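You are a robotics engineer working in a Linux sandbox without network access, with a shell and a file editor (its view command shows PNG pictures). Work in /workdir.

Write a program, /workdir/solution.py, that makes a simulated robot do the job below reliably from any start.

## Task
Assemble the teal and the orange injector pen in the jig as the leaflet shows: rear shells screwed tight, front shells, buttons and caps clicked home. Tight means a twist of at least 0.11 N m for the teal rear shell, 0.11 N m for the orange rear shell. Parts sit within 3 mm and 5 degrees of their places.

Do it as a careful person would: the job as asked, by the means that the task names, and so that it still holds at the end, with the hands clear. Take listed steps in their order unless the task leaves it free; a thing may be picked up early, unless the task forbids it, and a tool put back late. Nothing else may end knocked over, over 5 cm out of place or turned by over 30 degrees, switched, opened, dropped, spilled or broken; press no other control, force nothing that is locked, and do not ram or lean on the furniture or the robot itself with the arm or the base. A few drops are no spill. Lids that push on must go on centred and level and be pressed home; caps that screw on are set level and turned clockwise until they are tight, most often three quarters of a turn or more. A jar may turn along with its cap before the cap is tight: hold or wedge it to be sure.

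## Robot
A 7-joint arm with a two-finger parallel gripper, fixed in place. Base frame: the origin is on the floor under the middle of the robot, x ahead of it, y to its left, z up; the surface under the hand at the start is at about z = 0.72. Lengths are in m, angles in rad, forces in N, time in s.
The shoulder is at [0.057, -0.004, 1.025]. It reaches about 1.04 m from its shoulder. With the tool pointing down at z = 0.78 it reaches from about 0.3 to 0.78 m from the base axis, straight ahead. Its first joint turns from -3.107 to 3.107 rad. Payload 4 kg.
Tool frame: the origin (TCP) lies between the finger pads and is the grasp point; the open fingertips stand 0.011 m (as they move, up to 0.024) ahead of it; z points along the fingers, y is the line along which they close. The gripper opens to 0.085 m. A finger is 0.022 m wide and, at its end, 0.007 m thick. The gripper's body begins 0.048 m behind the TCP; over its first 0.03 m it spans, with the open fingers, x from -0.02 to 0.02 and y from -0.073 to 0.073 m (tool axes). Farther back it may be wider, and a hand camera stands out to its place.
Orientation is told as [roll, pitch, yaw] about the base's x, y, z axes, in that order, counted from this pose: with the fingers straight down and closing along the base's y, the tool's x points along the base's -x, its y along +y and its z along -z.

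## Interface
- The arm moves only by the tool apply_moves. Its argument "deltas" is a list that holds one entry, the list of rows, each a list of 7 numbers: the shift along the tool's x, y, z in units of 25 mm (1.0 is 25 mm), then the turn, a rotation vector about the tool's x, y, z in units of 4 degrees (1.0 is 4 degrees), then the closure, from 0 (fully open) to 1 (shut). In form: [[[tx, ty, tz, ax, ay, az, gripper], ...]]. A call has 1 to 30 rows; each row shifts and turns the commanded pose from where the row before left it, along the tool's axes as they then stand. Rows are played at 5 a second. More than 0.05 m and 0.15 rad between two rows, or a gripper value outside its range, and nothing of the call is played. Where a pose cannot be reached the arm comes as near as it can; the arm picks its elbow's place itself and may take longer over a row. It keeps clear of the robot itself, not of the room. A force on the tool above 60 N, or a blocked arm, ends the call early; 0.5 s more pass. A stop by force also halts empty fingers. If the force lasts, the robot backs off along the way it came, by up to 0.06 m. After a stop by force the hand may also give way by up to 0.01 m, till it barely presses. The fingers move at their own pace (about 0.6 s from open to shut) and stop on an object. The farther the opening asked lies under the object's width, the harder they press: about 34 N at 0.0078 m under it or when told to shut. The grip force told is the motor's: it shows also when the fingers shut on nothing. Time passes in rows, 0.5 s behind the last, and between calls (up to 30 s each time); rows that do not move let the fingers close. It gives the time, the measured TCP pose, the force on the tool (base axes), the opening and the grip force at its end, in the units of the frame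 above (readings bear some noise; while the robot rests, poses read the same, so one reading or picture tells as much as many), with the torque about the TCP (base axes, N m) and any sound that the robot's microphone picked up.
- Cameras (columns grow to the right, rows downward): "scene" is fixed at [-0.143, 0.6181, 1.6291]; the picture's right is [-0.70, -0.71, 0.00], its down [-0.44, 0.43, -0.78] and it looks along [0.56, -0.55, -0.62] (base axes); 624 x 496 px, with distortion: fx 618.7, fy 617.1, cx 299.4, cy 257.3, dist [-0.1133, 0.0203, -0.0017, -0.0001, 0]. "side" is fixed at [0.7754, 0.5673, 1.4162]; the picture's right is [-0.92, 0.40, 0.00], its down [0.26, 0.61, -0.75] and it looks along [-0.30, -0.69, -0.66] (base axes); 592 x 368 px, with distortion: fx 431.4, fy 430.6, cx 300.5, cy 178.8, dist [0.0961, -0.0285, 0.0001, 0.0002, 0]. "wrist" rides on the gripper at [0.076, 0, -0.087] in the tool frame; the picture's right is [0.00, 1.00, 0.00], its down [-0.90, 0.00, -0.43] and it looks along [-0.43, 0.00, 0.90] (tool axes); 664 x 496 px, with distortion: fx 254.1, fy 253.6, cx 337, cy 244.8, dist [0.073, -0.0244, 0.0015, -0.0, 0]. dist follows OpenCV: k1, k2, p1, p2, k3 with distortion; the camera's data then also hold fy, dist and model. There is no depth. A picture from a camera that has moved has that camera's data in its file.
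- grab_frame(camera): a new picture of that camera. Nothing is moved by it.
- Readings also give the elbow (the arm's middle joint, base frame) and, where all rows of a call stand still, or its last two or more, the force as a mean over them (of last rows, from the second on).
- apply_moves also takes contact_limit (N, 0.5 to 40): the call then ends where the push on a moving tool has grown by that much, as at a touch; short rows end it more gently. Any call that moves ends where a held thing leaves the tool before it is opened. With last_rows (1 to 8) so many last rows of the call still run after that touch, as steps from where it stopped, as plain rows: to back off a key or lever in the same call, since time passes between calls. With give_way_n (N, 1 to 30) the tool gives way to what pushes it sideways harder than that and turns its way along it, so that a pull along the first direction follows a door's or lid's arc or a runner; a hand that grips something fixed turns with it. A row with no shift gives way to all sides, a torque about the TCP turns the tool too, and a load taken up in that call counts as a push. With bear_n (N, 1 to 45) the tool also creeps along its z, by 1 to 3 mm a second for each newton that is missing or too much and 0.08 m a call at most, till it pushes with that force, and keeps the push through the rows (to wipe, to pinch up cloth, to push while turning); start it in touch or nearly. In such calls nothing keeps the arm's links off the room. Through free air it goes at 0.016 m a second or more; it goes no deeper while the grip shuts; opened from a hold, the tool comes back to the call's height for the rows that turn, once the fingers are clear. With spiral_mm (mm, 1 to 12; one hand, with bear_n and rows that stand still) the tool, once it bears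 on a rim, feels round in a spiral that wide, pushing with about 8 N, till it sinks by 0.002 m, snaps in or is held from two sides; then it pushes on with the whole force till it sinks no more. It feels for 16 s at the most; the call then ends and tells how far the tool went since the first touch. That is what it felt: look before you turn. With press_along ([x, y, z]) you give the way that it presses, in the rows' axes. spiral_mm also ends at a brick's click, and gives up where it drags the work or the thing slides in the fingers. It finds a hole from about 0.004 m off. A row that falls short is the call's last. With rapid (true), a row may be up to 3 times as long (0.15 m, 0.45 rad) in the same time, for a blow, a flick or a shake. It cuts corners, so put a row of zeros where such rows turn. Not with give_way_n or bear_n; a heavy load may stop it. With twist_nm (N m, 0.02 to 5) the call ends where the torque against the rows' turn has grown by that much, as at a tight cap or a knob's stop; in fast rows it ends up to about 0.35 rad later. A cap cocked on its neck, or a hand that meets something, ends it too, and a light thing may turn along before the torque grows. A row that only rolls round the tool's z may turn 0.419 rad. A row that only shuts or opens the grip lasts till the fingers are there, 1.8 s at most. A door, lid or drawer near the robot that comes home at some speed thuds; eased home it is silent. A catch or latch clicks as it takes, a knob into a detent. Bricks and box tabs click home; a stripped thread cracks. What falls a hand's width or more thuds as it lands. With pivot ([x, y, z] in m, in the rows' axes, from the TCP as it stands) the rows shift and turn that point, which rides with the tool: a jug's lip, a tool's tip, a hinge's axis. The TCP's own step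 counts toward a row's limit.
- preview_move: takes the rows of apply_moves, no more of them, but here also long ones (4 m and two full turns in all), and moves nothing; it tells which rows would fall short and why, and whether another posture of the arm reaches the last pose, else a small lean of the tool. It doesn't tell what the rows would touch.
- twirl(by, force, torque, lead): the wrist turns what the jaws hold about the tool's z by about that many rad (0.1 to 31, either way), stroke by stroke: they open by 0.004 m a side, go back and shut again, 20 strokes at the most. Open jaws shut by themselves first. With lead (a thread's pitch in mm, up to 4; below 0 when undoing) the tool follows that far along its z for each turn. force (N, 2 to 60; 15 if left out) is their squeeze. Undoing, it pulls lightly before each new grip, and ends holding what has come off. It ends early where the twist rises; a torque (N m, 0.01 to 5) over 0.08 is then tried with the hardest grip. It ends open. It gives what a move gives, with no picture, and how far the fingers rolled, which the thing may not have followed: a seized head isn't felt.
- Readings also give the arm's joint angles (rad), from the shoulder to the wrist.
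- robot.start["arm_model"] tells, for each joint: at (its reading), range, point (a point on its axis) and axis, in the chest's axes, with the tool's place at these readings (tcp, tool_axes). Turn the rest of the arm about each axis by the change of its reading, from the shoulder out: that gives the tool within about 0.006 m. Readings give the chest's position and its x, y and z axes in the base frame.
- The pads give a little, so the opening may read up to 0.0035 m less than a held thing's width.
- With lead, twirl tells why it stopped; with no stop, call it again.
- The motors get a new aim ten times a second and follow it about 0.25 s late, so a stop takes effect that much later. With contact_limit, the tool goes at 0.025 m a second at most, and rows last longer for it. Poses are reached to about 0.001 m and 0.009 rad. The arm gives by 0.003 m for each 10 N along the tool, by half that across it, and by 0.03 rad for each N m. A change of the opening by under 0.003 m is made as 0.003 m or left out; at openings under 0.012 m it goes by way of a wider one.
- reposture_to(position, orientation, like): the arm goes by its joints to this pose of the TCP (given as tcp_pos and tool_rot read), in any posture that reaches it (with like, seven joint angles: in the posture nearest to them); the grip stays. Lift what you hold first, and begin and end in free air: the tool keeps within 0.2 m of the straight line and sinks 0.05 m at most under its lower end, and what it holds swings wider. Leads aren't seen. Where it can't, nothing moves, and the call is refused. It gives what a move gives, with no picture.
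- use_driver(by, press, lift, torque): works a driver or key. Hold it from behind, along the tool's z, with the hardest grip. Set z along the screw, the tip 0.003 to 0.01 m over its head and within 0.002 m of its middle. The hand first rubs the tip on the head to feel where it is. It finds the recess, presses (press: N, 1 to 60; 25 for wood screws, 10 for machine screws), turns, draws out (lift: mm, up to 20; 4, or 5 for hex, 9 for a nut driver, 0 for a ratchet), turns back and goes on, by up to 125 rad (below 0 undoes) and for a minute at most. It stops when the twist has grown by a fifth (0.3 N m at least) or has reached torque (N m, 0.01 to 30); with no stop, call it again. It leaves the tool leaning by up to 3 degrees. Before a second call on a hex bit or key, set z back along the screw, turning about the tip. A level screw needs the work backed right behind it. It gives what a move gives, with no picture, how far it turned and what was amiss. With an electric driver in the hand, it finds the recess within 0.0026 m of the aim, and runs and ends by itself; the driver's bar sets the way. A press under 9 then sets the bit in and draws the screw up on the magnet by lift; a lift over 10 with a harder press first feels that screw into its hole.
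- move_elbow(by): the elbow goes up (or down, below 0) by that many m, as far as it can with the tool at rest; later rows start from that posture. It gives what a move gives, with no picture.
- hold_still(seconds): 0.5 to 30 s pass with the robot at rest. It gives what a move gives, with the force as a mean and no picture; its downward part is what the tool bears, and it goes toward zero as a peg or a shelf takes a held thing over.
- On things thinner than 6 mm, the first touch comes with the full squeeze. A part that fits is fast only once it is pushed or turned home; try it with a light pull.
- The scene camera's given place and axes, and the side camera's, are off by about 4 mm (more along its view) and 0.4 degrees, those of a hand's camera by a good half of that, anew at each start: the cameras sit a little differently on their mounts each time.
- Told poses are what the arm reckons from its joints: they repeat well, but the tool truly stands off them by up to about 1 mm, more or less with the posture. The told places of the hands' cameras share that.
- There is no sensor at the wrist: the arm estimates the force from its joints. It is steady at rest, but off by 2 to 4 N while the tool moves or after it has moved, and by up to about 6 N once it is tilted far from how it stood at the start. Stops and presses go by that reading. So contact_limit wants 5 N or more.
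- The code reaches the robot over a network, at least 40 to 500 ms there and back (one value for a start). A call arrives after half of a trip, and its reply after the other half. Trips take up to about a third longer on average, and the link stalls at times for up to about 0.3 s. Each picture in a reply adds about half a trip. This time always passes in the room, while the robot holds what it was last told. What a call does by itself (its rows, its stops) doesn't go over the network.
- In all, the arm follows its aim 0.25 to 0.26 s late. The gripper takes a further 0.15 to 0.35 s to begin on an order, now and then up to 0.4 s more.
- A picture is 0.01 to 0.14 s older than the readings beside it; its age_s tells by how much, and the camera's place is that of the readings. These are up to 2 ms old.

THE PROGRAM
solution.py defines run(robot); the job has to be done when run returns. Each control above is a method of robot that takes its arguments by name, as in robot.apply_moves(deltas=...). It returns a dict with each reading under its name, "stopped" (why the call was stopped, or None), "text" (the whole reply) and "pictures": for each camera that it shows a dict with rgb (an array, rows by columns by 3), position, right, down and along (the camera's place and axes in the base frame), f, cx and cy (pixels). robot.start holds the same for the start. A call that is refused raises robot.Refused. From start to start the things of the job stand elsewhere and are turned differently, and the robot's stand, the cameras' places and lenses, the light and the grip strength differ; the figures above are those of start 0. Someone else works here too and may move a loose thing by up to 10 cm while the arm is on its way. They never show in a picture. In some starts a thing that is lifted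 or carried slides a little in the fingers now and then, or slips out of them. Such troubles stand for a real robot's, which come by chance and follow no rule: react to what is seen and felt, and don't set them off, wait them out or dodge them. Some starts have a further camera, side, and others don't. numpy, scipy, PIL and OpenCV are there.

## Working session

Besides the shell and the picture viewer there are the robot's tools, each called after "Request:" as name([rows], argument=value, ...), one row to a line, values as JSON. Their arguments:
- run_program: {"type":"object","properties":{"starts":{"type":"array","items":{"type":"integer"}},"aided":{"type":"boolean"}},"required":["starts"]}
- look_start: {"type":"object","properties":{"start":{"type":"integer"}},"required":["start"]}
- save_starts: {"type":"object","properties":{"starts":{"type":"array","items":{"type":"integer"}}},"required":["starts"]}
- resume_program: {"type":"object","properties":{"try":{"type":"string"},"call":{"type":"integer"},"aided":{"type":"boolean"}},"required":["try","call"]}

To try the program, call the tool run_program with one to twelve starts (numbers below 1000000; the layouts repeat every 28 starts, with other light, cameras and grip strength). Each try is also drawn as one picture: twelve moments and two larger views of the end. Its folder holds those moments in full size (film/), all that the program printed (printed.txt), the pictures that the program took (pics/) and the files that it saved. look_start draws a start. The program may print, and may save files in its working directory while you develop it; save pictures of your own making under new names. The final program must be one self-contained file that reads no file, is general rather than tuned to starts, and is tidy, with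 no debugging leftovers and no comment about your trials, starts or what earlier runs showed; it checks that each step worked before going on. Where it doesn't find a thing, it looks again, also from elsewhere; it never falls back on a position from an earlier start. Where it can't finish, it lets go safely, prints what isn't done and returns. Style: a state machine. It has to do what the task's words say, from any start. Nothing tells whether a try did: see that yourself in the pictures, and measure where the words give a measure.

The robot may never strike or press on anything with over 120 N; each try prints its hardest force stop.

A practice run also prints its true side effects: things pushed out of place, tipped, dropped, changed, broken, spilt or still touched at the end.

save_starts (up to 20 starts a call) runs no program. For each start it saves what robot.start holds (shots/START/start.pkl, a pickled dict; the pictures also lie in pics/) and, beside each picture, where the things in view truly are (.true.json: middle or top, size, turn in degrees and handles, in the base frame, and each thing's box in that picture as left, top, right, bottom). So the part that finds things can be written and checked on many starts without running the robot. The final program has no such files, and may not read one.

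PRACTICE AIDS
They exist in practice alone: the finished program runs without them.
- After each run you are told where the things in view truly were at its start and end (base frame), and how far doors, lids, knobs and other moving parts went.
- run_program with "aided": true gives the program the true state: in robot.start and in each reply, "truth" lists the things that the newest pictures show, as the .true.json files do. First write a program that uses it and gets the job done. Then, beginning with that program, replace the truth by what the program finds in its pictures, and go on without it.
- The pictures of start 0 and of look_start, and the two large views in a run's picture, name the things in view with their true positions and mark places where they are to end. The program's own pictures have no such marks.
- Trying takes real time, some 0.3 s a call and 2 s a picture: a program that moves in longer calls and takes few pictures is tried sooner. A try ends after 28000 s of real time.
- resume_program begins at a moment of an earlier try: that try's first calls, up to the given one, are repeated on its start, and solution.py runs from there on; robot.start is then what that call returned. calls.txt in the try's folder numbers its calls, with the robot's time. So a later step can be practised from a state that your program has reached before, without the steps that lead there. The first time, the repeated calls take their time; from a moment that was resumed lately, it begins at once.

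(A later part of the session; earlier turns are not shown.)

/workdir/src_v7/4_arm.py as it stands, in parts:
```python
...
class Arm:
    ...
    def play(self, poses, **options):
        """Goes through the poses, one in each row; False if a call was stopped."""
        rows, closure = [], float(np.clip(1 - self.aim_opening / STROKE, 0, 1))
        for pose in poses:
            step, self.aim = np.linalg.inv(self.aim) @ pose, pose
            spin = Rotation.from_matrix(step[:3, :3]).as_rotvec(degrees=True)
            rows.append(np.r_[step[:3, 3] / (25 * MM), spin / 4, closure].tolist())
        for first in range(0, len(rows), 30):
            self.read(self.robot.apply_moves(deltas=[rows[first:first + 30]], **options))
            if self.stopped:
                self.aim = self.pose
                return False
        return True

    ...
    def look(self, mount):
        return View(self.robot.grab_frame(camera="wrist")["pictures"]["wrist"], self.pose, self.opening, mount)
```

View /workdir/v/a.png

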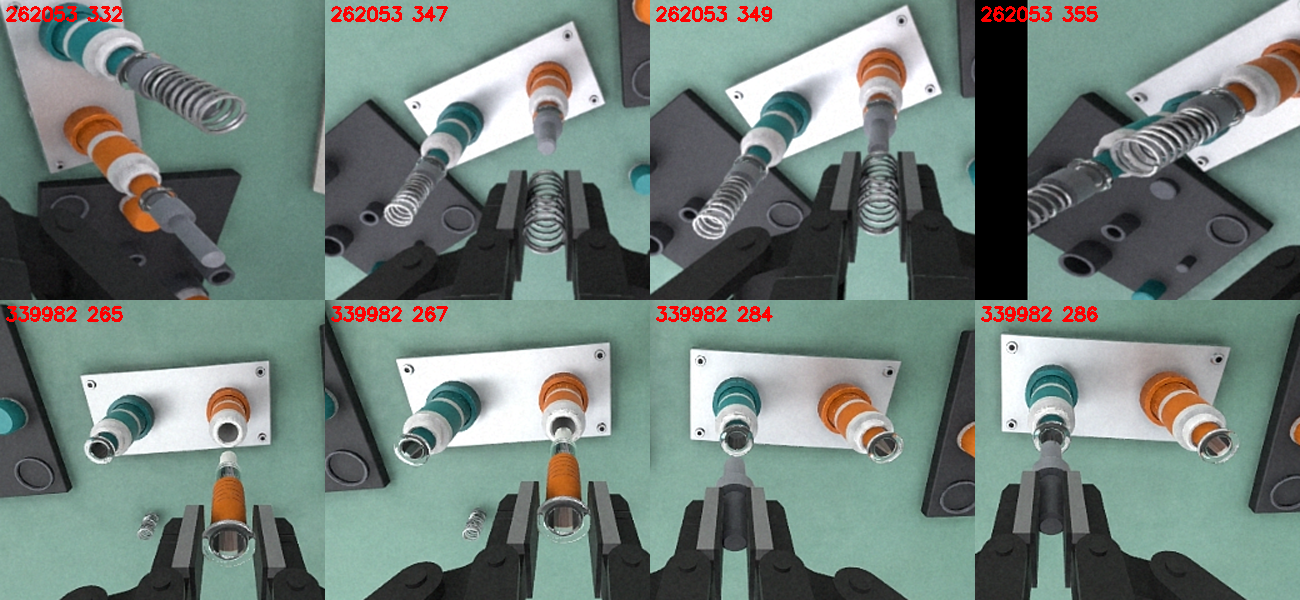

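Request:
run_program(starts=[387240,629057,123559,542951,190914,544212,742544,340852,84694,945183,391685,455159], aided=false)

```text
start 387240: the program ran to its end; ended at 891 s after 507 calls; force stops 0; side effects: none; picture: runs/036_start387240/film.png
truly, at the start (base frame, m): teal nose cap middle [0.472, 0.137, 0.748], turned -106.0 degrees; teal labelled syringe middle [0.627, -0.108, 0.773], turned -160.0 degrees; plunger rod middle [0.495, -0.049, 0.749], turned -59.0 degrees; drive spring middle [0.527, -0.131, 0.737], turned -76.0 degrees; orange nose cap middle [0.621, -0.194, 0.748], turned -103.0 degrees; orange labelled syringe middle [0.486, -0.213, 0.761], turned -34.0 degrees; plunger rod middle [0.751, -0.231, 0.761], turned 43.0 degrees; drive spring middle [0.541, -0.082, 0.737], turned 66.0 degrees; teal front shell middle [0.565, 0.235, 0.767], turned -106.0 degrees; teal rear shell middle [0.624, 0.218, 0.774], turned -106.0 degrees; teal trigger button middle [0.505, 0.252, 0.74], turned -106.0 degrees; teal safety cap middle [0.532, 0.12, 0.743], turned -106.0 degrees; orange front shell middle [0.654, -0.325, 0.767], turned -103.0 degrees; orange rear shell middle [0.715, -0.338, 0.774], turned -103.0 degrees; orange trigger button middle [0.572, -0.321, 0.74], turned -136.0 degrees; orange safety cap middle [0.681, -0.208, 0.743], turned -103.0 degrees
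truly, at the end (base frame, m): teal nose cap middle [0.625, -0.009, 0.748], turned -167.0 degrees; teal labelled syringe middle [0.625, -0.01, 0.78], turned 166.0 degrees; plunger rod middle [0.625, -0.01, 0.832], turned -99.0 degrees; drive spring middle [0.625, -0.099, 0.853], turned -138.0 degrees; orange nose cap middle [0.625, -0.099, 0.748], turned -145.0 degrees; orange labelled syringe middle [0.626, -0.099, 0.78], turned -71.0 degrees; plunger rod middle [0.626, -0.099, 0.832], turned -2.0 degrees; drive spring middle [0.625, -0.011, 0.853], turned 89.0 degrees; teal front shell middle [0.625, -0.009, 0.771], turned -173.0 degrees; teal rear shell middle [0.625, -0.009, 0.84], turned -170.0 degrees; teal trigger button middle [0.625, -0.009, 0.883], turned -151.0 degrees; teal safety cap middle [0.625, -0.01, 0.887], turned -90.0 degrees; orange front shell middle [0.625, -0.099, 0.771], turned -136.0 degrees; orange rear shell middle [0.625, -0.099, 0.84], turned -137.0 degrees; orange trigger button middle [0.625, -0.099, 0.883], turned -176.0 degrees; orange safety cap middle [0.625, -0.099, 0.886], turned -125.0 degrees
Both pens are assembled.

start 629057: the program ran to its end; ended at 1155 s after 502 calls; force stops 0; side effects: none; picture: runs/036_start629057/film.png
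truly, at the start (base frame, m): teal nose cap middle [0.487, 0.277, 0.748], turned -92.0 degrees; teal labelled syringe middle [0.714, 0.12, 0.761], turned 39.0 degrees; plunger rod middle [0.537, 0.111, 0.749], turned 109.0 degrees; drive spring middle [0.791, 0.366, 0.737], turned -64.0 degrees; orange nose cap middle [0.566, -0.078, 0.748], turned -97.0 degrees; orange labelled syringe middle [0.647, -0.013, 0.761], turned 94.0 degrees; plunger rod middle [0.777, 0.05, 0.749], turned 40.0 degrees; drive spring middle [0.763, 0.124, 0.737], turned -78.0 degrees; teal front shell middle [0.552, 0.395, 0.767], turned -92.0 degrees; teal rear shell middle [0.614, 0.393, 0.774], turned -92.0 degrees; teal trigger button middle [0.49, 0.397, 0.74], turned -92.0 degrees; teal safety cap middle [0.549, 0.275, 0.743], turned -92.0 degrees; orange front shell middle [0.613, -0.204, 0.767], turned -97.0 degrees; orange rear shell middle [0.674, -0.212, 0.774], turned -97.0 degrees; orange trigger button middle [0.551, -0.197, 0.74], turned -97.0 degrees; orange safety cap middle [0.628, -0.085, 0.743], turned -97.0 degrees
truly, at the end (base frame, m): teal nose cap middle [0.625, 0.141, 0.748], turned -154.0 degrees; teal labelled syringe middle [0.626, 0.141, 0.78], turned -65.0 degrees; plunger rod middle [0.625, 0.141, 0.832], turned 62.0 degrees; drive spring middle [0.627, 0.049, 0.853], turned -152.0 degrees; orange nose cap middle [0.625, 0.05, 0.748], turned -168.0 degrees; orange labelled syringe middle [0.626, 0.05, 0.78], turned 52.0 degrees; plunger rod middle [0.626, 0.05, 0.832], turned 143.0 degrees; drive spring middle [0.626, 0.139, 0.853], turned 149.0 degrees; teal front shell middle [0.625, 0.141, 0.771], turned -160.0 degrees; teal rear shell middle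 [0.625, 0.141, 0.84], turned -127.0 degrees; teal trigger button middle [0.625, 0.141, 0.883], turned -89.0 degrees; teal safety cap middle [0.625, 0.141, 0.886], turned -75.0 degrees; orange front shell middle [0.625, 0.05, 0.771], turned -127.0 degrees; orange rear shell middle [0.625, 0.05, 0.84], turned -94.0 degrees; orange safety cap middle [0.625, 0.05, 0.887], turned -55.0 degrees; orange pen parts rack middle [0.62, -0.145, 0.744], turned -97.0 degrees
Both pens are assembled.

start 123559: the program ran to its end; ended at 1004 s after 537 calls; force stops 0; side effects: none; picture: runs/036_start123559/film.png
truly, at the start (base frame, m): teal nose cap middle [0.649, 0.113, 0.748], turned -91.0 degrees; teal labelled syringe middle [0.85, 0.283, 0.761], turned -113.0 degrees; plunger rod middle [0.573, 0.116, 0.749], turned 133.0 degrees; drive spring middle [0.724, -0.13, 0.749], turned -115.0 degrees; orange nose cap middle [0.623, -0.224, 0.748], turned -112.0 degrees; orange labelled syringe middle [0.83, -0.036, 0.761], turned -50.0 degrees; plunger rod middle [0.656, 0.023, 0.749], turned 124.0 degrees; drive spring middle [0.731, -0.062, 0.749], turned 81.0 degrees; teal front shell middle [0.712, 0.232, 0.767], turned -91.0 degrees; teal rear shell middle [0.774, 0.232, 0.774], turned -91.0 degrees; teal trigger button middle [0.65, 0.233, 0.74], turned -91.0 degrees; teal safety cap middle [0.711, 0.112, 0.743], turned -91.0 degrees; orange front shell middle [0.634, -0.359, 0.767], turned -112.0 degrees; orange rear shell middle [0.691, -0.382, 0.774], turned -112.0 degrees; orange trigger button middle [0.577, -0.335, 0.74], turned -112.0 degrees; orange safety cap middle [0.68, -0.248, 0.743], turned -112.0 degrees
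truly, at the end (base frame, m): teal nose cap middle [0.726, -0.01, 0.748], turned -153.0 degrees; teal labelled syringe middle [0.725, -0.01, 0.78], turned -154.0 degrees; plunger rod middle [0.726, -0.1, 0.832], turned 62.0 degrees; drive spring middle [0.726, -0.099, 0.853], turned 164.0 degrees; orange nose cap middle [0.726, -0.1, 0.748], turned -151.0 degrees; orange labelled syringe middle [0.726, -0.1, 0.78], turned 148.0 degrees; plunger rod middle [0.725, -0.009, 0.832], turned 70.0 degrees; drive spring middle [0.724, -0.009, 0.853], turned 4.0 degrees; teal front shell middle [0.726, -0.01, 0.771], turned -160.0 degrees; teal rear shell middle [0.726, -0.01, 0.84], turned -159.0 degrees; teal trigger button middle [0.726, -0.01, 0.883], turned -125.0 degrees; teal safety cap middle [0.726, -0.01, 0.886], turned -72.0 degrees; orange front shell middle [0.726, -0.1, 0.771], turned -141.0 degrees; orange rear shell middle [0.726, -0.1, 0.84], turned -128.0 degrees; orange trigger button middle [0.726, -0.1, 0.883], turned -90.0 degrees; orange safety cap middle [0.726, -0.099, 0.887], turned -116.0 degrees
Both pens are assembled.

start 542951: the program ran to its end; ended at 880 s after 484 calls; force stops 0; side effects: none; picture: runs/036_start542951/film.png
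truly, at the start (base frame, m): teal nose cap middle [0.648, 0.21, 0.748], turned -99.0 degrees; teal labelled syringe middle [0.58, 0.105, 0.761], turned 26.0 degrees; plunger rod middle [0.578, 0.058, 0.749], turned -20.0 degrees; drive spring middle [0.568, 0.365, 0.737], turned -5.0 degrees; orange nose cap middle [0.652, -0.098, 0.748], turned -95.0 degrees; orange labelled syringe middle [0.799, -0.119, 0.773], turned 173.0 degrees; plunger rod middle [0.707, -0.283, 0.749], turned -115.0 degrees; drive spring middle [0.67, 0.087, 0.749], turned -102.0 degrees; teal front shell middle [0.727, 0.319, 0.767], turned -99.0 degrees; teal rear shell middle [0.788, 0.31, 0.774], turned -99.0 degrees; teal trigger button middle [0.665, 0.328, 0.74], turned -99.0 degrees; teal safety cap middle [0.709, 0.2, 0.743], turned -99.0 degrees; orange front shell middle [0.704, -0.223, 0.767], turned -95.0 degrees; orange rear shell middle [0.765, -0.228, 0.774], turned -95.0 degrees; orange trigger button middle [0.642, -0.218, 0.74], turned -95.0 degrees; orange safety cap middle [0.714, -0.103, 0.743], turned -95.0 degrees
truly, at the end (base frame, m): teal nose cap middle [0.675, 0.091, 0.748], turned -155.0 degrees; teal labelled syringe middle [0.676, 0.091, 0.78], turned -20.0 degrees; plunger rod middle [0.675, 0.091, 0.832], turned -61.0 degrees; drive spring middle [0.675, 0.001, 0.853], turned -67.0 degrees; orange nose cap middle [0.675, 0.001, 0.748], turned -130.0 degrees; orange labelled syringe middle [0.675, 0.001, 0.78], turned 137.0 degrees; plunger rod middle [0.675, 0.001, 0.832], turned -138.0 degrees; drive spring middle [0.675, 0.09, 0.853], turned -115.0 degrees; teal front shell middle [0.675, 0.091, 0.771], turned -159.0 degrees; teal rear shell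 middle [0.675, 0.091, 0.84], turned -156.0 degrees; teal trigger button middle [0.675, 0.091, 0.883], turned -130.0 degrees; teal safety cap middle [0.676, 0.091, 0.887], turned -76.0 degrees; orange front shell middle [0.675, 0.001, 0.771], turned -123.0 degrees; orange rear shell middle [0.675, 0.001, 0.84], turned -168.0 degrees; orange trigger button middle [0.675, 0.001, 0.883], turned -61.0 degrees; orange safety cap middle [0.676, 0.001, 0.887], turned -56.0 degrees
Both pens are assembled.

start 190914: the program ran to its end; ended at 947 s after 517 calls; force stops 0; side effects: none; picture: runs/036_start190914/film.png
truly, at the start (base frame, m): teal nose cap middle [0.545, 0.149, 0.748], turned -77.0 degrees; teal labelled syringe middle [0.74, -0.012, 0.761], turned -84.0 degrees; plunger rod middle [0.715, 0.395, 0.749], turned -139.0 degrees; drive spring middle [0.774, 0.099, 0.737], turned 96.0 degrees; orange nose cap middle [0.633, -0.08, 0.748], turned -100.0 degrees; orange labelled syringe middle [0.736, 0.121, 0.761], turned -177.0 degrees; plunger rod middle [0.68, -0.287, 0.749], turned 46.0 degrees; drive spring middle [0.577, 0.08, 0.737], turned -13.0 degrees; teal front shell middle [0.579, 0.28, 0.767], turned -77.0 degrees; teal rear shell middle [0.64, 0.293, 0.774], turned -77.0 degrees; teal trigger button middle [0.519, 0.266, 0.74], turned -77.0 degrees; teal safety cap middle [0.605, 0.163, 0.743], turned -77.0 degrees; orange front shell middle [0.674, -0.209, 0.767], turned -100.0 degrees; orange rear shell middle [0.735, -0.219, 0.774], turned -100.0 degrees; orange trigger button middle [0.601, -0.211, 0.74], turned 130.0 degrees; orange safety cap middle [0.694, -0.09, 0.743], turned -100.0 degrees
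truly, at the end (base frame, m): teal nose cap middle [0.675, 0.09, 0.748], turned -142.0 degrees; teal labelled syringe middle [0.675, 0.091, 0.78], turned -90.0 degrees; plunger rod middle [0.675, 0.091, 0.832], turned 145.0 degrees; drive spring middle [0.676, -0.001, 0.853], turned -55.0 degrees; orange nose cap middle [0.675, 0.001, 0.748], turned -135.0 degrees; orange labelled syringe middle [0.675, 0.0, 0.78], turned -3.0 degrees; plunger rod middle [0.675, 0.0, 0.832], turned -46.0 degrees; drive spring middle [0.676, 0.09, 0.853], turned -52.0 degrees; teal front shell middle [0.675, 0.09, 0.771], turned -151.0 degrees; teal rear shell middle [0.675, 0.09, 0.84], turned -150.0 degrees; teal trigger button middle [0.675, 0.09, 0.883], turned -82.0 degrees; teal safety cap middle [0.675, 0.09, 0.886], turned -55.0 degrees; orange front shell middle [0.675, 0.001, 0.771], turned -125.0 degrees; orange rear shell middle [0.675, 0.001, 0.84], turned -130.0 degrees; orange trigger button middle [0.675, 0.001, 0.883], turned 100.0 degrees; orange safety cap middle [0.675, 0.0, 0.887], turned -46.0 degrees
Both pens are assembled.

start 544212: the program ran to its end; ended at 1056 s after 525 calls; force stops 0; side effects: none; picture: runs/036_start544212/film.png
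truly, at the start (base frame, m): teal nose cap middle [0.556, 0.177, 0.748], turned -92.0 degrees; teal labelled syringe middle [0.489, 0.317, 0.761], turned 144.0 degrees; plunger rod middle [0.605, 0.009, 0.761], turned 3.0 degrees; drive spring middle [0.772, 0.199, 0.737], turned 42.0 degrees; orange nose cap middle [0.526, -0.139, 0.748], turned -116.0 degrees; orange labelled syringe middle [0.575, 0.072, 0.761], turned -109.0 degrees; plunger rod middle [0.472, -0.205, 0.761], turned 67.0 degrees; drive spring middle [0.556, -0.021, 0.737], turned 71.0 degrees; teal front shell middle [0.623, 0.294, 0.767], turned -92.0 degrees; teal rear shell middle [0.685, 0.291, 0.774], turned -92.0 degrees; teal trigger button middle [0.553, 0.313, 0.74], turned -47.0 degrees; teal safety cap middle [0.618, 0.174, 0.743], turned -92.0 degrees; orange front shell middle [0.529, -0.274, 0.767], turned -116.0 degrees; orange rear shell middle [0.585, -0.301, 0.774], turned -116.0 degrees; orange trigger button middle [0.474, -0.247, 0.74], turned -116.0 degrees; orange safety cap middle [0.582, -0.166, 0.743], turned -116.0 degrees
truly, at the end (base frame, m): teal nose cap middle [0.625, 0.04, 0.748], turned 163.0 degrees; teal labelled syringe middle [0.626, 0.04, 0.78], turned 68.0 degrees; plunger rod middle [0.626, 0.04, 0.832], turned -40.0 degrees; drive spring middle [0.627, -0.049, 0.853], turned 89.0 degrees; orange nose cap middle [0.626, -0.05, 0.748], turned -84.0 degrees; orange labelled syringe middle [0.625, -0.05, 0.78], turned -70.0 degrees; plunger rod middle [0.626, -0.05, 0.832], turned 137.0 degrees; drive spring middle [0.626, 0.041, 0.853], turned 61.0 degrees; teal front shell middle [0.625, 0.04, 0.771], turned -145.0 degrees; teal rear shell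 middle [0.625, 0.04, 0.84], turned -154.0 degrees; teal trigger button middle [0.625, 0.04, 0.883], turned -148.0 degrees; teal safety cap middle [0.625, 0.04, 0.886], turned -89.0 degrees; orange front shell middle [0.626, -0.05, 0.771], turned -18.0 degrees; orange rear shell middle [0.626, -0.05, 0.84], turned -42.0 degrees; orange trigger button middle [0.626, -0.05, 0.883], turned -93.0 degrees; orange safety cap middle [0.626, -0.05, 0.886], turned -120.0 degrees
Both pens are assembled.

start 742544: the program ran to its end; ended at 951 s after 517 calls; force stops 0; side effects: none; picture: runs/036_start742544/film.png
truly, at the start (base frame, m): teal nose cap middle [0.683, 0.015, 0.748], turned -91.0 degrees; teal labelled syringe middle [0.555, 0.088, 0.761], turned -65.0 degrees; plunger rod middle [0.619, -0.147, 0.749], turned -155.0 degrees; drive spring middle [0.56, 0.009, 0.737], turned 146.0 degrees; orange nose cap middle [0.63, -0.319, 0.748], turned -109.0 degrees; orange labelled syringe middle [0.574, -0.256, 0.761], turned -164.0 degrees; plunger rod middle [0.58, -0.152, 0.749], turned 18.0 degrees; drive spring middle [0.636, -0.364, 0.749], turned -87.0 degrees; teal front shell middle [0.747, 0.134, 0.767], turned -91.0 degrees; teal rear shell middle [0.809, 0.133, 0.774], turned -91.0 degrees; teal trigger button middle [0.685, 0.135, 0.74], turned -91.0 degrees; teal safety cap middle [0.745, 0.014, 0.743], turned -91.0 degrees; orange front shell middle [0.65, -0.453, 0.767], turned -109.0 degrees; orange rear shell middle [0.709, -0.473, 0.774], turned -109.0 degrees; orange trigger button middle [0.583, -0.411, 0.74], turned -42.0 degrees; orange safety cap middle [0.689, -0.339, 0.743], turned -109.0 degrees
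truly, at the end (base frame, m): teal nose cap middle [0.676, -0.11, 0.748], turned -156.0 degrees; teal labelled syringe middle [0.676, -0.11, 0.78], turned -134.0 degrees; plunger rod middle [0.676, -0.2, 0.832], turned 159.0 degrees; drive spring middle [0.676, -0.111, 0.853], turned 68.0 degrees; orange nose cap middle [0.676, -0.2, 0.748], turned -118.0 degrees; orange labelled syringe middle [0.676, -0.2, 0.78], turned 158.0 degrees; plunger rod middle [0.676, -0.11, 0.832], turned -28.0 degrees; drive spring middle [0.677, -0.2, 0.853], turned -138.0 degrees; teal front shell middle [0.676, -0.11, 0.771], turned -162.0 degrees; teal rear shell middle [0.676, -0.11, 0.84], turned -161.0 degrees; teal trigger button middle [0.676, -0.11, 0.883], turned -112.0 degrees; teal safety cap middle [0.676, -0.11, 0.886], turned -71.0 degrees; orange front shell middle [0.676, -0.2, 0.771], turned -140.0 degrees; orange rear shell middle [0.676, -0.2, 0.84], turned -173.0 degrees; orange trigger button middle [0.676, -0.2, 0.883], turned 2.0 degrees; orange safety cap middle [0.676, -0.2, 0.887], turned -113.0 degrees
Both pens are assembled.

start 340852: the program ran to its end; ended at 1022 s after 510 calls; force stops 0; side effects: none; picture: runs/036_start340852/film.png
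truly, at the start (base frame, m): teal nose cap middle [0.491, 0.277, 0.748], turned -99.0 degrees; teal labelled syringe middle [0.547, 0.15, 0.761], turned -114.0 degrees; plunger rod middle [0.723, 0.126, 0.749], turned 101.0 degrees; drive spring middle [0.767, 0.171, 0.737], turned -153.0 degrees; orange nose cap middle [0.62, -0.048, 0.748], turned -91.0 degrees; orange labelled syringe middle [0.771, 0.113, 0.761], turned 148.0 degrees; plunger rod middle [0.693, -0.232, 0.749], turned -134.0 degrees; drive spring middle [0.631, -0.228, 0.737], turned 32.0 degrees; teal front shell middle [0.57, 0.387, 0.767], turned -99.0 degrees; teal rear shell middle [0.631, 0.377, 0.774], turned -99.0 degrees; teal trigger button middle [0.496, 0.41, 0.74], turned 129.0 degrees; teal safety cap middle [0.552, 0.268, 0.743], turned -99.0 degrees; orange front shell middle [0.68, -0.169, 0.767], turned -91.0 degrees; orange rear shell middle [0.742, -0.17, 0.774], turned -91.0 degrees; orange trigger button middle [0.618, -0.168, 0.74], turned -91.0 degrees; orange safety cap middle [0.682, -0.049, 0.743], turned -91.0 degrees
truly, at the end (base frame, m): teal nose cap middle [0.675, 0.141, 0.748], turned -170.0 degrees; teal labelled syringe middle [0.675, 0.141, 0.78], turned -170.0 degrees; plunger rod middle [0.675, 0.141, 0.832], turned -69.0 degrees; drive spring middle [0.676, 0.141, 0.853], turned 124.0 degrees; orange nose cap middle [0.675, 0.051, 0.748], turned -25.0 degrees; orange labelled syringe middle [0.675, 0.051, 0.78], turned -38.0 degrees; plunger rod middle [0.675, 0.051, 0.832], turned -68.0 degrees; drive spring middle [0.675, 0.053, 0.853], turned 56.0 degrees; teal front shell middle [0.675, 0.141, 0.771], turned -172.0 degrees; teal rear shell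 middle [0.675, 0.141, 0.84], turned -170.0 degrees; teal trigger button middle [0.675, 0.141, 0.883], turned 116.0 degrees; teal safety cap middle [0.675, 0.141, 0.887], turned -83.0 degrees; orange front shell middle [0.675, 0.051, 0.771], turned -13.0 degrees; orange rear shell middle [0.675, 0.051, 0.84], turned -13.0 degrees; orange trigger button middle [0.675, 0.051, 0.883], turned -85.0 degrees; orange safety cap middle [0.675, 0.051, 0.886], turned -53.0 degrees
Both pens are assembled.

start 84694: the program ran to its end; ended at 912 s after 483 calls; force stops 0; side effects: none; picture: runs/036_start84694/film.png
truly, at the start (base frame, m): teal nose cap middle [0.606, 0.243, 0.748], turned -102.0 degrees; teal labelled syringe middle [0.506, 0.202, 0.761], turned 41.0 degrees; plunger rod middle [0.66, 0.416, 0.749], turned -80.0 degrees; drive spring middle [0.507, 0.303, 0.737], turned -151.0 degrees; orange nose cap middle [0.567, -0.054, 0.748], turned -93.0 degrees; orange labelled syringe middle [0.504, -0.135, 0.761], turned 45.0 degrees; plunger rod middle [0.758, -0.187, 0.749], turned 68.0 degrees; drive spring middle [0.483, -0.203, 0.737], turned -83.0 degrees; teal front shell middle [0.691, 0.348, 0.767], turned -102.0 degrees; teal rear shell middle [0.752, 0.335, 0.774], turned -102.0 degrees; teal trigger button middle [0.63, 0.361, 0.74], turned -102.0 degrees; teal safety cap middle [0.666, 0.23, 0.743], turned -102.0 degrees; orange front shell middle [0.623, -0.177, 0.767], turned -93.0 degrees; orange rear shell middle [0.685, -0.18, 0.774], turned -93.0 degrees; orange trigger button middle [0.579, -0.169, 0.74], turned 157.0 degrees; orange safety cap middle [0.629, -0.057, 0.743], turned -93.0 degrees
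truly, at the end (base frame, m): teal nose cap middle [0.625, 0.141, 0.748], turned -163.0 degrees; teal labelled syringe middle [0.625, 0.14, 0.78], turned -16.0 degrees; plunger rod middle [0.625, 0.14, 0.832], turned -147.0 degrees; drive spring middle [0.625, 0.14, 0.853], turned 144.0 degrees; orange nose cap middle [0.625, 0.05, 0.748], turned -137.0 degrees; orange labelled syringe middle [0.626, 0.05, 0.78], turned 13.0 degrees; plunger rod middle [0.626, 0.05, 0.832], turned 35.0 degrees; drive spring middle [0.627, 0.049, 0.853], turned -93.0 degrees; teal front shell middle [0.625, 0.141, 0.771], turned -164.0 degrees; teal rear shell middle [0.625, 0.141, 0.84], turned -131.0 degrees; teal trigger button middle [0.625, 0.141, 0.883], turned -119.0 degrees; teal safety cap middle [0.625, 0.141, 0.886], turned -94.0 degrees; orange front shell middle [0.625, 0.05, 0.771], turned -123.0 degrees; orange rear shell middle [0.625, 0.05, 0.84], turned -124.0 degrees; orange trigger button middle [0.625, 0.05, 0.883], turned 163.0 degrees; orange safety cap middle [0.625, 0.05, 0.886], turned -53.0 degrees
Both pens are assembled.

start 945183: the program ran to its end; ended at 992 s after 550 calls; force stops 0; side effects: none; picture: runs/036_start945183/film.png
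truly, at the start (base frame, m): teal nose cap middle [0.469, 0.137, 0.748], turned -90.0 degrees; teal labelled syringe middle [0.468, 0.075, 0.761], turned -144.0 degrees; plunger rod middle [0.436, -0.033, 0.749], turned 99.0 degrees; drive spring middle [0.734, 0.262, 0.737], turned 15.0 degrees; orange nose cap middle [0.549, -0.196, 0.748], turned -95.0 degrees; orange labelled syringe middle [0.462, -0.311, 0.761], turned 105.0 degrees; plunger rod middle [0.502, -0.15, 0.729], turned 89.0 degrees; drive spring middle [0.645, -0.005, 0.737], turned -98.0 degrees; teal front shell middle [0.531, 0.257, 0.767], turned -90.0 degrees; teal rear shell middle [0.593, 0.257, 0.774], turned -90.0 degrees; teal trigger button middle [0.454, 0.266, 0.74], turned 128.0 degrees; teal safety cap middle [0.531, 0.137, 0.743], turned -90.0 degrees; orange front shell middle [0.601, -0.321, 0.767], turned -95.0 degrees; orange rear shell middle [0.662, -0.327, 0.774], turned -95.0 degrees; orange trigger button middle [0.532, -0.297, 0.74], turned 67.0 degrees; orange safety cap middle [0.611, -0.202, 0.743], turned -95.0 degrees
truly, at the end (base frame, m): teal nose cap middle [0.575, -0.01, 0.748], turned 175.0 degrees; teal labelled syringe middle [0.575, -0.01, 0.78], turned 160.0 degrees; plunger rod middle [0.575, -0.01, 0.832], turned 56.0 degrees; drive spring middle [0.574, -0.102, 0.853], turned -179.0 degrees; orange nose cap middle [0.575, -0.1, 0.748], turned 151.0 degrees; orange labelled syringe middle [0.575, -0.1, 0.78], turned 85.0 degrees; plunger rod middle [0.575, -0.101, 0.832], turned 179.0 degrees; drive spring middle [0.574, -0.009, 0.853], turned -133.0 degrees; teal front shell middle [0.575, -0.01, 0.771], turned -164.0 degrees; teal rear shell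 middle [0.575, -0.01, 0.84], turned -161.0 degrees; teal trigger button middle [0.575, -0.01, 0.883], turned 172.0 degrees; teal safety cap middle [0.575, -0.01, 0.886], turned -76.0 degrees; orange front shell middle [0.575, -0.1, 0.771], turned -124.0 degrees; orange rear shell middle [0.575, -0.1, 0.84], turned -109.0 degrees; orange trigger button middle [0.575, -0.1, 0.883], turned 102.0 degrees; orange safety cap middle [0.575, -0.1, 0.886], turned -116.0 degrees
Both pens are assembled.

start 391685: the program ran to its end; ended at 915 s after 511 calls; force stops 0; side effects: none; picture: runs/036_start391685/film.png
truly, at the start (base frame, m): teal nose cap middle [0.621, 0.153, 0.748], turned -110.0 degrees; teal labelled syringe middle [0.608, 0.028, 0.761], turned -74.0 degrees; plunger rod middle [0.558, 0.027, 0.749], turned 58.0 degrees; drive spring middle [0.528, 0.195, 0.737], turned 107.0 degrees; orange nose cap middle [0.679, -0.234, 0.748], turned -94.0 degrees; orange labelled syringe middle [0.668, -0.317, 0.773], turned -106.0 degrees; plunger rod middle [0.556, -0.38, 0.749], turned 143.0 degrees; drive spring middle [0.637, -0.156, 0.737], turned 98.0 degrees; teal front shell middle [0.721, 0.244, 0.767], turned -110.0 degrees; teal rear shell middle [0.779, 0.222, 0.774], turned -110.0 degrees; teal trigger button middle [0.663, 0.265, 0.74], turned -110.0 degrees; teal safety cap middle [0.679, 0.131, 0.743], turned -110.0 degrees; orange front shell middle [0.733, -0.358, 0.767], turned -94.0 degrees; orange rear shell middle [0.794, -0.362, 0.774], turned -94.0 degrees; orange trigger button middle [0.671, -0.354, 0.74], turned -94.0 degrees; orange safety cap middle [0.741, -0.238, 0.743], turned -94.0 degrees
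truly, at the end (base frame, m): teal nose cap middle [0.675, -0.01, 0.748], turned -171.0 degrees; teal labelled syringe middle [0.675, -0.01, 0.78], turned -123.0 degrees; plunger rod middle [0.676, -0.01, 0.832], turned 8.0 degrees; drive spring middle [0.676, -0.1, 0.853], turned -4.0 degrees; orange nose cap middle [0.675, -0.1, 0.748], turned -105.0 degrees; orange labelled syringe middle [0.675, -0.099, 0.78], turned -141.0 degrees; plunger rod middle [0.675, -0.099, 0.832], turned -179.0 degrees; drive spring middle [0.675, -0.009, 0.853], turned 139.0 degrees; teal front shell middle [0.675, -0.01, 0.771], turned -175.0 degrees; teal rear shell middle [0.675, -0.009, 0.84], turned -172.0 degrees; teal trigger button middle [0.675, -0.009, 0.883], turned -119.0 degrees; teal safety cap middle [0.675, -0.009, 0.887], turned -92.0 degrees; orange front shell middle [0.675, -0.1, 0.771], turned -126.0 degrees; orange rear shell middle [0.675, -0.1, 0.84], turned -157.0 degrees; orange trigger button middle [0.675, -0.1, 0.883], turned -76.0 degrees; orange safety cap middle [0.675, -0.1, 0.886], turned -100.0 degrees
Both pens are assembled.

start 455159: the program ran to its end; ended at 964 s after 510 calls; force stops 0; side effects: none; picture: runs/036_start455159/film.png
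truly, at the start (base frame, m): teal nose cap middle [0.582, 0.218, 0.748], turned -92.0 degrees; teal labelled syringe middle [0.771, 0.264, 0.761], turned 133.0 degrees; plunger rod middle [0.791, 0.326, 0.749], turned 140.0 degrees; drive spring middle [0.496, 0.213, 0.737], turned -35.0 degrees; orange nose cap middle [0.598, -0.115, 0.748], turned -89.0 degrees; orange labelled syringe middle [0.679, 0.027, 0.761], turned 78.0 degrees; plunger rod middle [0.519, 0.041, 0.749], turned -65.0 degrees; drive spring middle [0.65, 0.077, 0.749], turned -98.0 degrees; teal front shell middle [0.648, 0.336, 0.767], turned -92.0 degrees; teal rear shell middle [0.71, 0.333, 0.774], turned -92.0 degrees; teal trigger button middle [0.586, 0.338, 0.74], turned -92.0 degrees; teal safety cap middle [0.644, 0.216, 0.743], turned -92.0 degrees; orange front shell middle [0.663, -0.234, 0.767], turned -89.0 degrees; orange rear shell middle [0.725, -0.233, 0.774], turned -89.0 degrees; orange trigger button middle [0.601, -0.235, 0.74], turned -89.0 degrees; orange safety cap middle [0.643, -0.095, 0.743], turned -109.0 degrees
truly, at the end (base frame, m): teal nose cap middle [0.625, 0.091, 0.748], turned -152.0 degrees; teal labelled syringe middle [0.625, 0.091, 0.78], turned 76.0 degrees; plunger rod middle [0.626, -0.001, 0.832], turned 49.0 degrees; drive spring middle [0.626, -0.002, 0.853], turned -86.0 degrees; orange nose cap middle [0.626, 0.0, 0.748], turned -114.0 degrees; orange labelled syringe middle [0.626, 0.0, 0.78], turned 19.0 degrees; plunger rod middle [0.625, 0.09, 0.832], turned -110.0 degrees; drive spring middle [0.625, 0.09, 0.853], turned -84.0 degrees; teal front shell middle [0.625, 0.091, 0.771], turned -159.0 degrees; teal rear shell middle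 [0.625, 0.091, 0.84], turned -149.0 degrees; teal trigger button middle [0.625, 0.091, 0.883], turned -98.0 degrees; teal safety cap middle [0.625, 0.091, 0.886], turned -72.0 degrees; orange front shell middle [0.626, 0.0, 0.771], turned -128.0 degrees; orange rear shell middle [0.626, 0.0, 0.84], turned -126.0 degrees; orange trigger button middle [0.626, 0.0, 0.883], turned -69.0 degrees; orange safety cap middle [0.626, 0.0, 0.886], turned -55.0 degrees
Both pens are assembled.
```

```bash
cd /workdir; md5sum solution.py
```

```text
d2e90a6b9193f7ad10241ca601e793bd  solution.py
```

Request:
run_program(starts=[13964,977407,458442,716293], aided=false)

```text
start 13964: the program ran to its end; ended at 1089 s after 599 calls; force stops 0; side effects: none; picture: runs/037_start13964/film.png
truly, at the start (base frame, m): teal nose cap middle [0.544, 0.343, 0.748], turned -89.0 degrees; teal labelled syringe middle [0.783, 0.423, 0.761], turned -56.0 degrees; plunger rod middle [0.626, 0.131, 0.761], turned -137.0 degrees; drive spring middle [0.716, 0.185, 0.737], turned -102.0 degrees; orange nose cap middle [0.542, -0.075, 0.748], turned -55.0 degrees; orange labelled syringe middle [0.515, 0.199, 0.761], turned -113.0 degrees; plunger rod middle [0.685, 0.005, 0.749], turned 99.0 degrees; drive spring middle [0.65, 0.208, 0.749], turned 7.0 degrees; teal front shell middle [0.603, 0.464, 0.767], turned -89.0 degrees; teal rear shell middle [0.665, 0.465, 0.774], turned -89.0 degrees; teal trigger button middle [0.558, 0.454, 0.74], turned 153.0 degrees; teal safety cap middle [0.606, 0.344, 0.743], turned -89.0 degrees; orange front shell middle [0.662, -0.137, 0.767], turned -55.0 degrees; orange rear shell middle [0.699, -0.112, 0.775], turned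 -136.0 degrees; orange trigger button middle [0.611, -0.172, 0.74], turned -55.0 degrees; orange safety cap middle [0.592, -0.039, 0.743], turned -55.0 degrees
truly, at the end (base frame, m): teal nose cap middle [0.662, 0.263, 0.734], turned -109.0 degrees; teal labelled syringe middle [0.632, 0.274, 0.733], turned 71.0 degrees; plunger rod middle [0.537, 0.182, 0.729], turned -132.0 degrees; drive spring middle [0.561, 0.297, 0.73], turned 71.0 degrees; orange nose cap middle [0.64, 0.14, 0.746], turned 70.0 degrees; orange labelled syringe middle [0.604, 0.153, 0.745], turned -110.0 degrees; plunger rod middle [0.582, 0.291, 0.732], turned -110.0 degrees; drive spring middle [0.511, 0.204, 0.728], turned -131.0 degrees; teal front shell middle [0.64, 0.271, 0.734], turned -109.0 degrees; teal rear shell middle [0.575, 0.293, 0.734], turned -109.0 degrees; teal trigger button middle [0.557, 0.454, 0.74], turned 153.0 degrees; teal safety cap middle [0.606, 0.344, 0.743], turned -89.0 degrees; orange front shell middle [0.618, 0.148, 0.746], turned 71.0 degrees; orange rear shell middle [0.641, 0.094, 0.817], turned -126.0 degrees; orange trigger button middle [0.552, -0.031, 0.728], turned 103.0 degrees; orange safety cap middle [0.532, 0.155, 0.77], turned -50.0 degrees
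Setback in state lift: the orange rear shell is stuck fast
Setback in state lift: the orange rear shell is stuck fast
Setback in state insert: the orange rear shell is caught above its place
Setback in state check: the orange rear shell is not seen where it was let go
Setback in state check: the orange rear shell is not seen where it was let go
Not done: rear shell of the orange pen, trigger button of the teal pen, trigger button of the orange pen, safety cap of the teal pen, safety cap of the orange pen

start 977407: the program ran to its end; ended at 979 s after 552 calls; force stops 0; side effects: none; picture: runs/037_start977407/film.png
truly, at the start (base frame, m): teal nose cap middle [0.572, 0.12, 0.748], turned -58.0 degrees; teal labelled syringe middle [0.678, -0.044, 0.773], turned -35.0 degrees; plunger rod middle [0.721, -0.042, 0.749], turned 156.0 degrees; drive spring middle [0.823, 0.149, 0.737], turned -147.0 degrees; orange nose cap middle [0.614, -0.165, 0.748], turned -73.0 degrees; orange labelled syringe middle [0.55, -0.228, 0.761], turned -176.0 degrees; plunger rod middle [0.68, 0.048, 0.761], turned 70.0 degrees; drive spring middle [0.626, -0.36, 0.737], turned -168.0 degrees; teal front shell middle [0.56, 0.254, 0.767], turned -58.0 degrees; teal rear shell middle [0.613, 0.288, 0.774], turned -58.0 degrees; teal trigger button middle [0.509, 0.203, 0.74], turned -122.0 degrees; teal safety cap middle [0.624, 0.153, 0.743], turned -58.0 degrees; orange front shell middle [0.707, -0.262, 0.767], turned -73.0 degrees; orange rear shell middle [0.767, -0.244, 0.774], turned -73.0 degrees; orange trigger button middle [0.629, -0.266, 0.74], turned 7.0 degrees; orange safety cap middle [0.673, -0.147, 0.743], turned -73.0 degrees
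truly, at the end (base frame, m): teal nose cap middle [0.675, 0.04, 0.748], turned -115.0 degrees; teal labelled syringe middle [0.676, 0.04, 0.78], turned -76.0 degrees; plunger rod middle [0.676, -0.05, 0.832], turned 111.0 degrees; drive spring middle [0.676, 0.04, 0.853], turned -158.0 degrees; orange nose cap middle [0.675, -0.05, 0.748], turned -105.0 degrees; orange labelled syringe middle [0.676, -0.05, 0.78], turned 158.0 degrees; plunger rod middle [0.676, 0.04, 0.832], turned 18.0 degrees; drive spring middle [0.676, -0.05, 0.853], turned 114.0 degrees; teal front shell middle [0.675, 0.04, 0.771], turned -128.0 degrees; teal rear shell middle [0.675, 0.04, 0.84], turned -173.0 degrees; teal trigger button middle [0.675, 0.04, 0.883], turned 175.0 degrees; teal safety cap middle [0.675, 0.04, 0.886], turned -53.0 degrees; orange front shell middle [0.675, -0.05, 0.771], turned -101.0 degrees; orange rear shell middle [0.675, -0.05, 0.84], turned -103.0 degrees; orange trigger button middle [0.675, -0.05, 0.883], turned 26.0 degrees; orange safety cap middle [0.675, -0.05, 0.886], turned -81.0 degrees
Both pens are assembled.

start 458442: the program ran to its end; ended at 941 s after 535 calls; force stops 0; side effects: none; picture: runs/037_start458442/film.png
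truly, at the start (base frame, m): teal nose cap middle [0.491, 0.26, 0.748], turned -80.0 degrees; teal labelled syringe middle [0.651, 0.152, 0.761], turned -139.0 degrees; plunger rod middle [0.447, 0.046, 0.749], turned 30.0 degrees; drive spring middle [0.598, 0.2, 0.728], turned -172.0 degrees; orange nose cap middle [0.456, -0.099, 0.748], turned -78.0 degrees; orange labelled syringe middle [0.684, -0.26, 0.761], turned -142.0 degrees; plunger rod middle [0.514, 0.174, 0.749], turned -24.0 degrees; drive spring middle [0.57, 0.08, 0.749], turned -8.0 degrees; teal front shell middle [0.531, 0.389, 0.767], turned -80.0 degrees; teal rear shell middle [0.592, 0.4, 0.774], turned -80.0 degrees; teal trigger button middle [0.47, 0.378, 0.74], turned -80.0 degrees; teal safety cap middle [0.552, 0.271, 0.743], turned -80.0 degrees; orange front shell middle [0.542, -0.204, 0.767], turned -78.0 degrees; orange rear shell middle [0.602, -0.191, 0.774], turned -78.0 degrees; orange trigger button middle [0.482, -0.199, 0.74], turned 66.0 degrees; orange safety cap middle [0.517, -0.086, 0.743], turned -78.0 degrees
truly, at the end (base frame, m): teal nose cap middle [0.575, 0.141, 0.748], turned -139.0 degrees; teal labelled syringe middle [0.575, 0.141, 0.78], turned 132.0 degrees; plunger rod middle [0.575, 0.141, 0.832], turned -7.0 degrees; drive spring middle [0.575, 0.05, 0.853], turned -72.0 degrees; orange nose cap middle [0.575, 0.05, 0.748], turned -100.0 degrees; orange labelled syringe middle [0.575, 0.05, 0.78], turned -112.0 degrees; plunger rod middle [0.575, 0.051, 0.832], turned -80.0 degrees; drive spring middle [0.574, 0.14, 0.853], turned -62.0 degrees; teal front shell middle [0.575, 0.141, 0.771], turned -147.0 degrees; teal rear shell middle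 [0.575, 0.141, 0.84], turned -115.0 degrees; teal trigger button middle [0.575, 0.141, 0.883], turned -90.0 degrees; teal safety cap middle [0.575, 0.141, 0.886], turned -77.0 degrees; orange front shell middle [0.575, 0.05, 0.771], turned -92.0 degrees; orange rear shell middle [0.575, 0.05, 0.84], turned -96.0 degrees; orange trigger button middle [0.575, 0.05, 0.883], turned 170.0 degrees; orange safety cap middle [0.575, 0.05, 0.887], turned -49.0 degrees
Both pens are assembled.

start 716293: the program ran to its end; ended at 875 s after 475 calls; force stops 0; side effects: none; picture: runs/037_start716293/film.png
truly, at the start (base frame, m): teal nose cap middle [0.612, 0.188, 0.748], turned -76.0 degrees; teal labelled syringe middle [0.507, 0.044, 0.761], turned -21.0 degrees; plunger rod middle [0.771, 0.222, 0.749], turned -133.0 degrees; drive spring middle [0.526, 0.299, 0.737], turned -176.0 degrees; orange nose cap middle [0.542, -0.134, 0.748], turned -92.0 degrees; orange labelled syringe middle [0.767, -0.056, 0.761], turned -116.0 degrees; plunger rod middle [0.703, -0.013, 0.749], turned 93.0 degrees; drive spring middle [0.597, -0.217, 0.749], turned 37.0 degrees; teal front shell middle [0.644, 0.319, 0.767], turned -76.0 degrees; teal rear shell middle [0.704, 0.334, 0.774], turned -76.0 degrees; teal trigger button middle [0.583, 0.305, 0.74], turned -76.0 degrees; teal safety cap middle [0.672, 0.203, 0.743], turned -76.0 degrees; orange front shell middle [0.6, -0.256, 0.767], turned -92.0 degrees; orange rear shell middle [0.662, -0.258, 0.774], turned -92.0 degrees; orange trigger button middle [0.538, -0.254, 0.74], turned -92.0 degrees; orange safety cap middle [0.604, -0.136, 0.743], turned -92.0 degrees
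truly, at the end (base frame, m): teal nose cap middle [0.625, 0.091, 0.748], turned -144.0 degrees; teal labelled syringe middle [0.626, 0.091, 0.78], turned -74.0 degrees; plunger rod middle [0.625, 0.0, 0.832], turned 62.0 degrees; drive spring middle [0.626, 0.09, 0.853], turned 106.0 degrees; orange nose cap middle [0.625, 0.0, 0.748], turned -76.0 degrees; orange labelled syringe middle [0.625, 0.0, 0.78], turned -5.0 degrees; plunger rod middle [0.626, 0.091, 0.832], turned 91.0 degrees; drive spring middle [0.626, 0.0, 0.853], turned 28.0 degrees; teal front shell middle [0.625, 0.091, 0.771], turned -153.0 degrees; teal rear shell middle [0.625, 0.091, 0.84], turned -150.0 degrees; teal trigger button middle [0.625, 0.091, 0.883], turned -81.0 degrees; teal safety cap middle [0.625, 0.091, 0.886], turned -55.0 degrees; orange front shell middle [0.625, 0.0, 0.771], turned -112.0 degrees; orange rear shell middle [0.625, 0.0, 0.84], turned -129.0 degrees; orange trigger button middle [0.625, 0.0, 0.883], turned -36.0 degrees; orange safety cap middle [0.625, 0.0, 0.887], turned -49.0 degrees
Both pens are assembled.
```

View /workdir/runs/037_start13964/film.png

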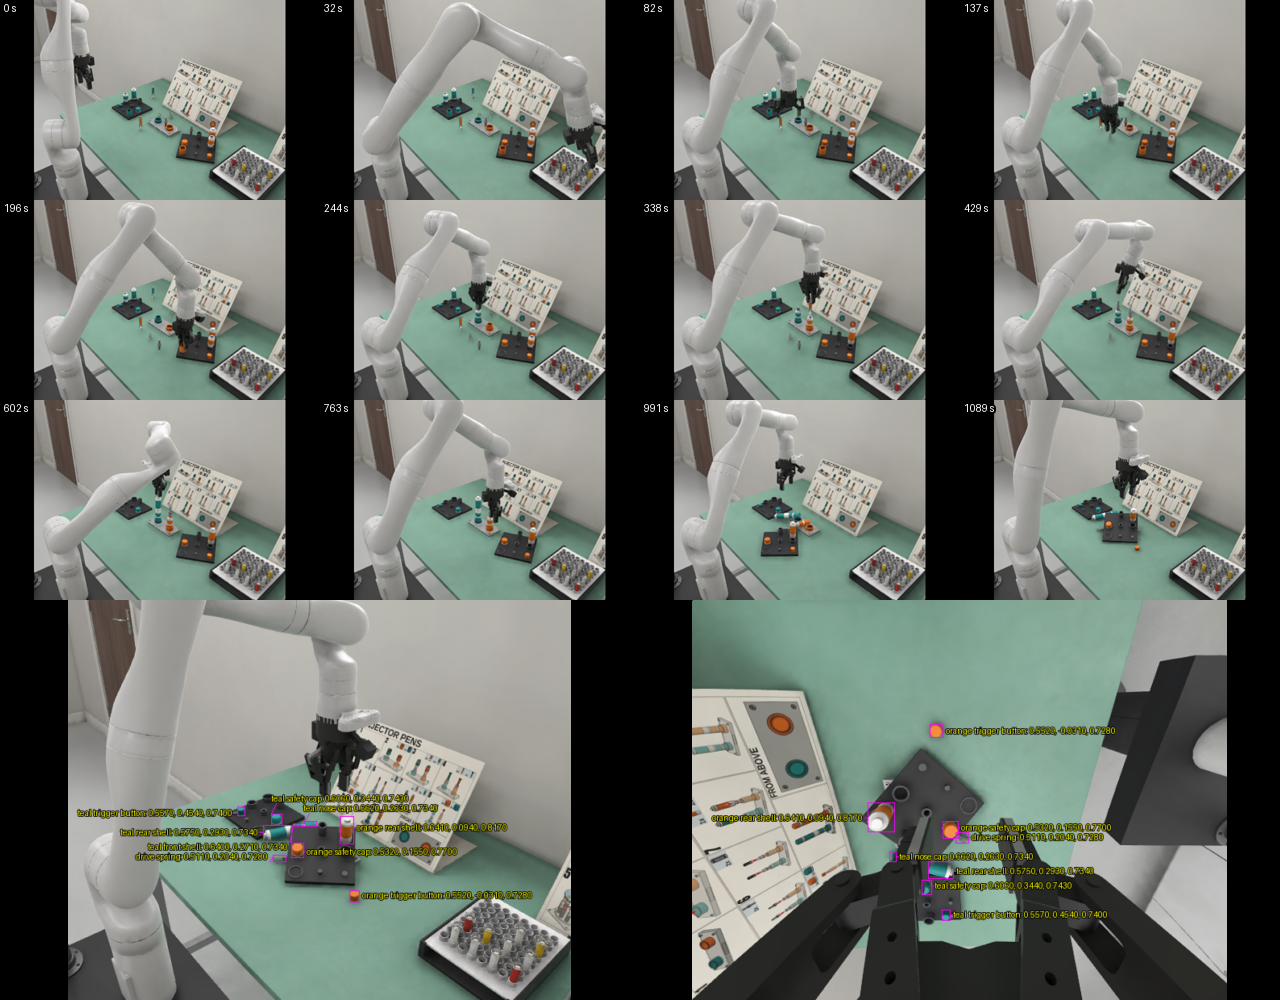

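```bash
cd /workdir; grep -n "reposture" runs/037_start13964/calls.txt; awk '$1>=395 && $1<=500' runs/037_start13964/calls.txt | tr '\n' ';' | sed 's/apply_moves/m/g; s/grab_frame/PIC/g; s/ s / /g' | cut -c1-2200; echo; for d in runs/024_* runs/025_* runs/026_start104; do echo $d; grep -E "load|stuck|Not done" $d/printed.txt | tail -7 | cut -c1-140; done
```

```text
1:1 11.9 s reposture_to
381:381 659.0 s reposture_to
443:443 785.4 s reposture_to
524:524 938.6 s reposture_to
395 680.5 m;396 680.5 PIC;397 685.9 m;398 685.9 PIC;399 688.5 m;400 688.5 PIC;401 690.7 m;402 690.8 PIC;403 693.3 m;404 693.4 PIC;405 696.9 m;406 697.0 PIC;407 700.5 m;408 700.6 PIC;409 704.7 m;410 704.8 PIC;411 707.6 m;412 707.6 PIC;413 710.7 m;414 710.8 PIC;415 713.3 m;416 713.4 PIC;417 715.6 m;418 715.6 PIC;419 718.2 m;420 718.2 PIC;421 723.1 m;422 723.2 PIC;423 726.0 m;424 726.0 PIC;425 728.7 m;426 728.8 PIC;427 732.0 m;428 732.0 PIC;429 763.4 m;430 765.8 m;431 765.9 PIC;432 767.4 m;433 767.4 PIC;434 770.7 m;435 772.0 m;436 773.2 m;437 774.4 m;438 775.5 m;439 776.9 m;440 778.5 m;441 779.2 m;442 784.3 m;443 785.4 reposture_to;444 786.8 m;445 790.2 m;446 790.3 PIC;447 793.0 m;448 793.1 PIC;449 795.5 m;450 795.5 PIC;451 797.5 m;452 797.5 PIC;453 799.5 m;454 799.5 PIC;455 801.9 m;456 801.9 PIC;457 804.5 m;458 804.6 PIC;459 809.1 m;460 809.2 PIC;461 811.5 m;462 811.6 PIC;463 814.4 m;464 814.4 PIC;465 816.8 m;466 816.8 PIC;467 820.0 m;468 820.0 PIC;469 823.2 m;470 823.2 PIC;471 827.1 m;472 827.2 PIC;473 830.6 m;474 830.6 PIC;475 833.2 m;476 833.2 PIC;477 835.8 m;478 835.8 PIC;479 838.3 m;480 838.4 PIC;481 841.0 m;482 841.0 PIC;483 846.9 m;484 846.9 PIC;485 850.8 m;486 850.8 PIC;487 853.1 m;488 853.1 PIC;489 856.3 m;490 856.4 PIC;491 874.2 m;492 878.0 m;493 878.0 PIC;494 879.5 m;495 879.6 PIC;496 882.7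 m;497 884.1 m;498 885.3 m;499 887.2 m;500 890.5 m;

runs/024_start20
runs/025_start20
runs/026_start104
   load 2.8
   load 2.4
   load 1.3
Setback in state lift: the orange rear shell is stuck fast
Setback in state lift: the orange rear shell is stuck fast
Setback in state lift: the orange rear shell is stuck fast
Not done: rear shell of the orange pen, trigger button of the teal pen, trigger button of the orange pen, safety cap of the teal pen, safety
```

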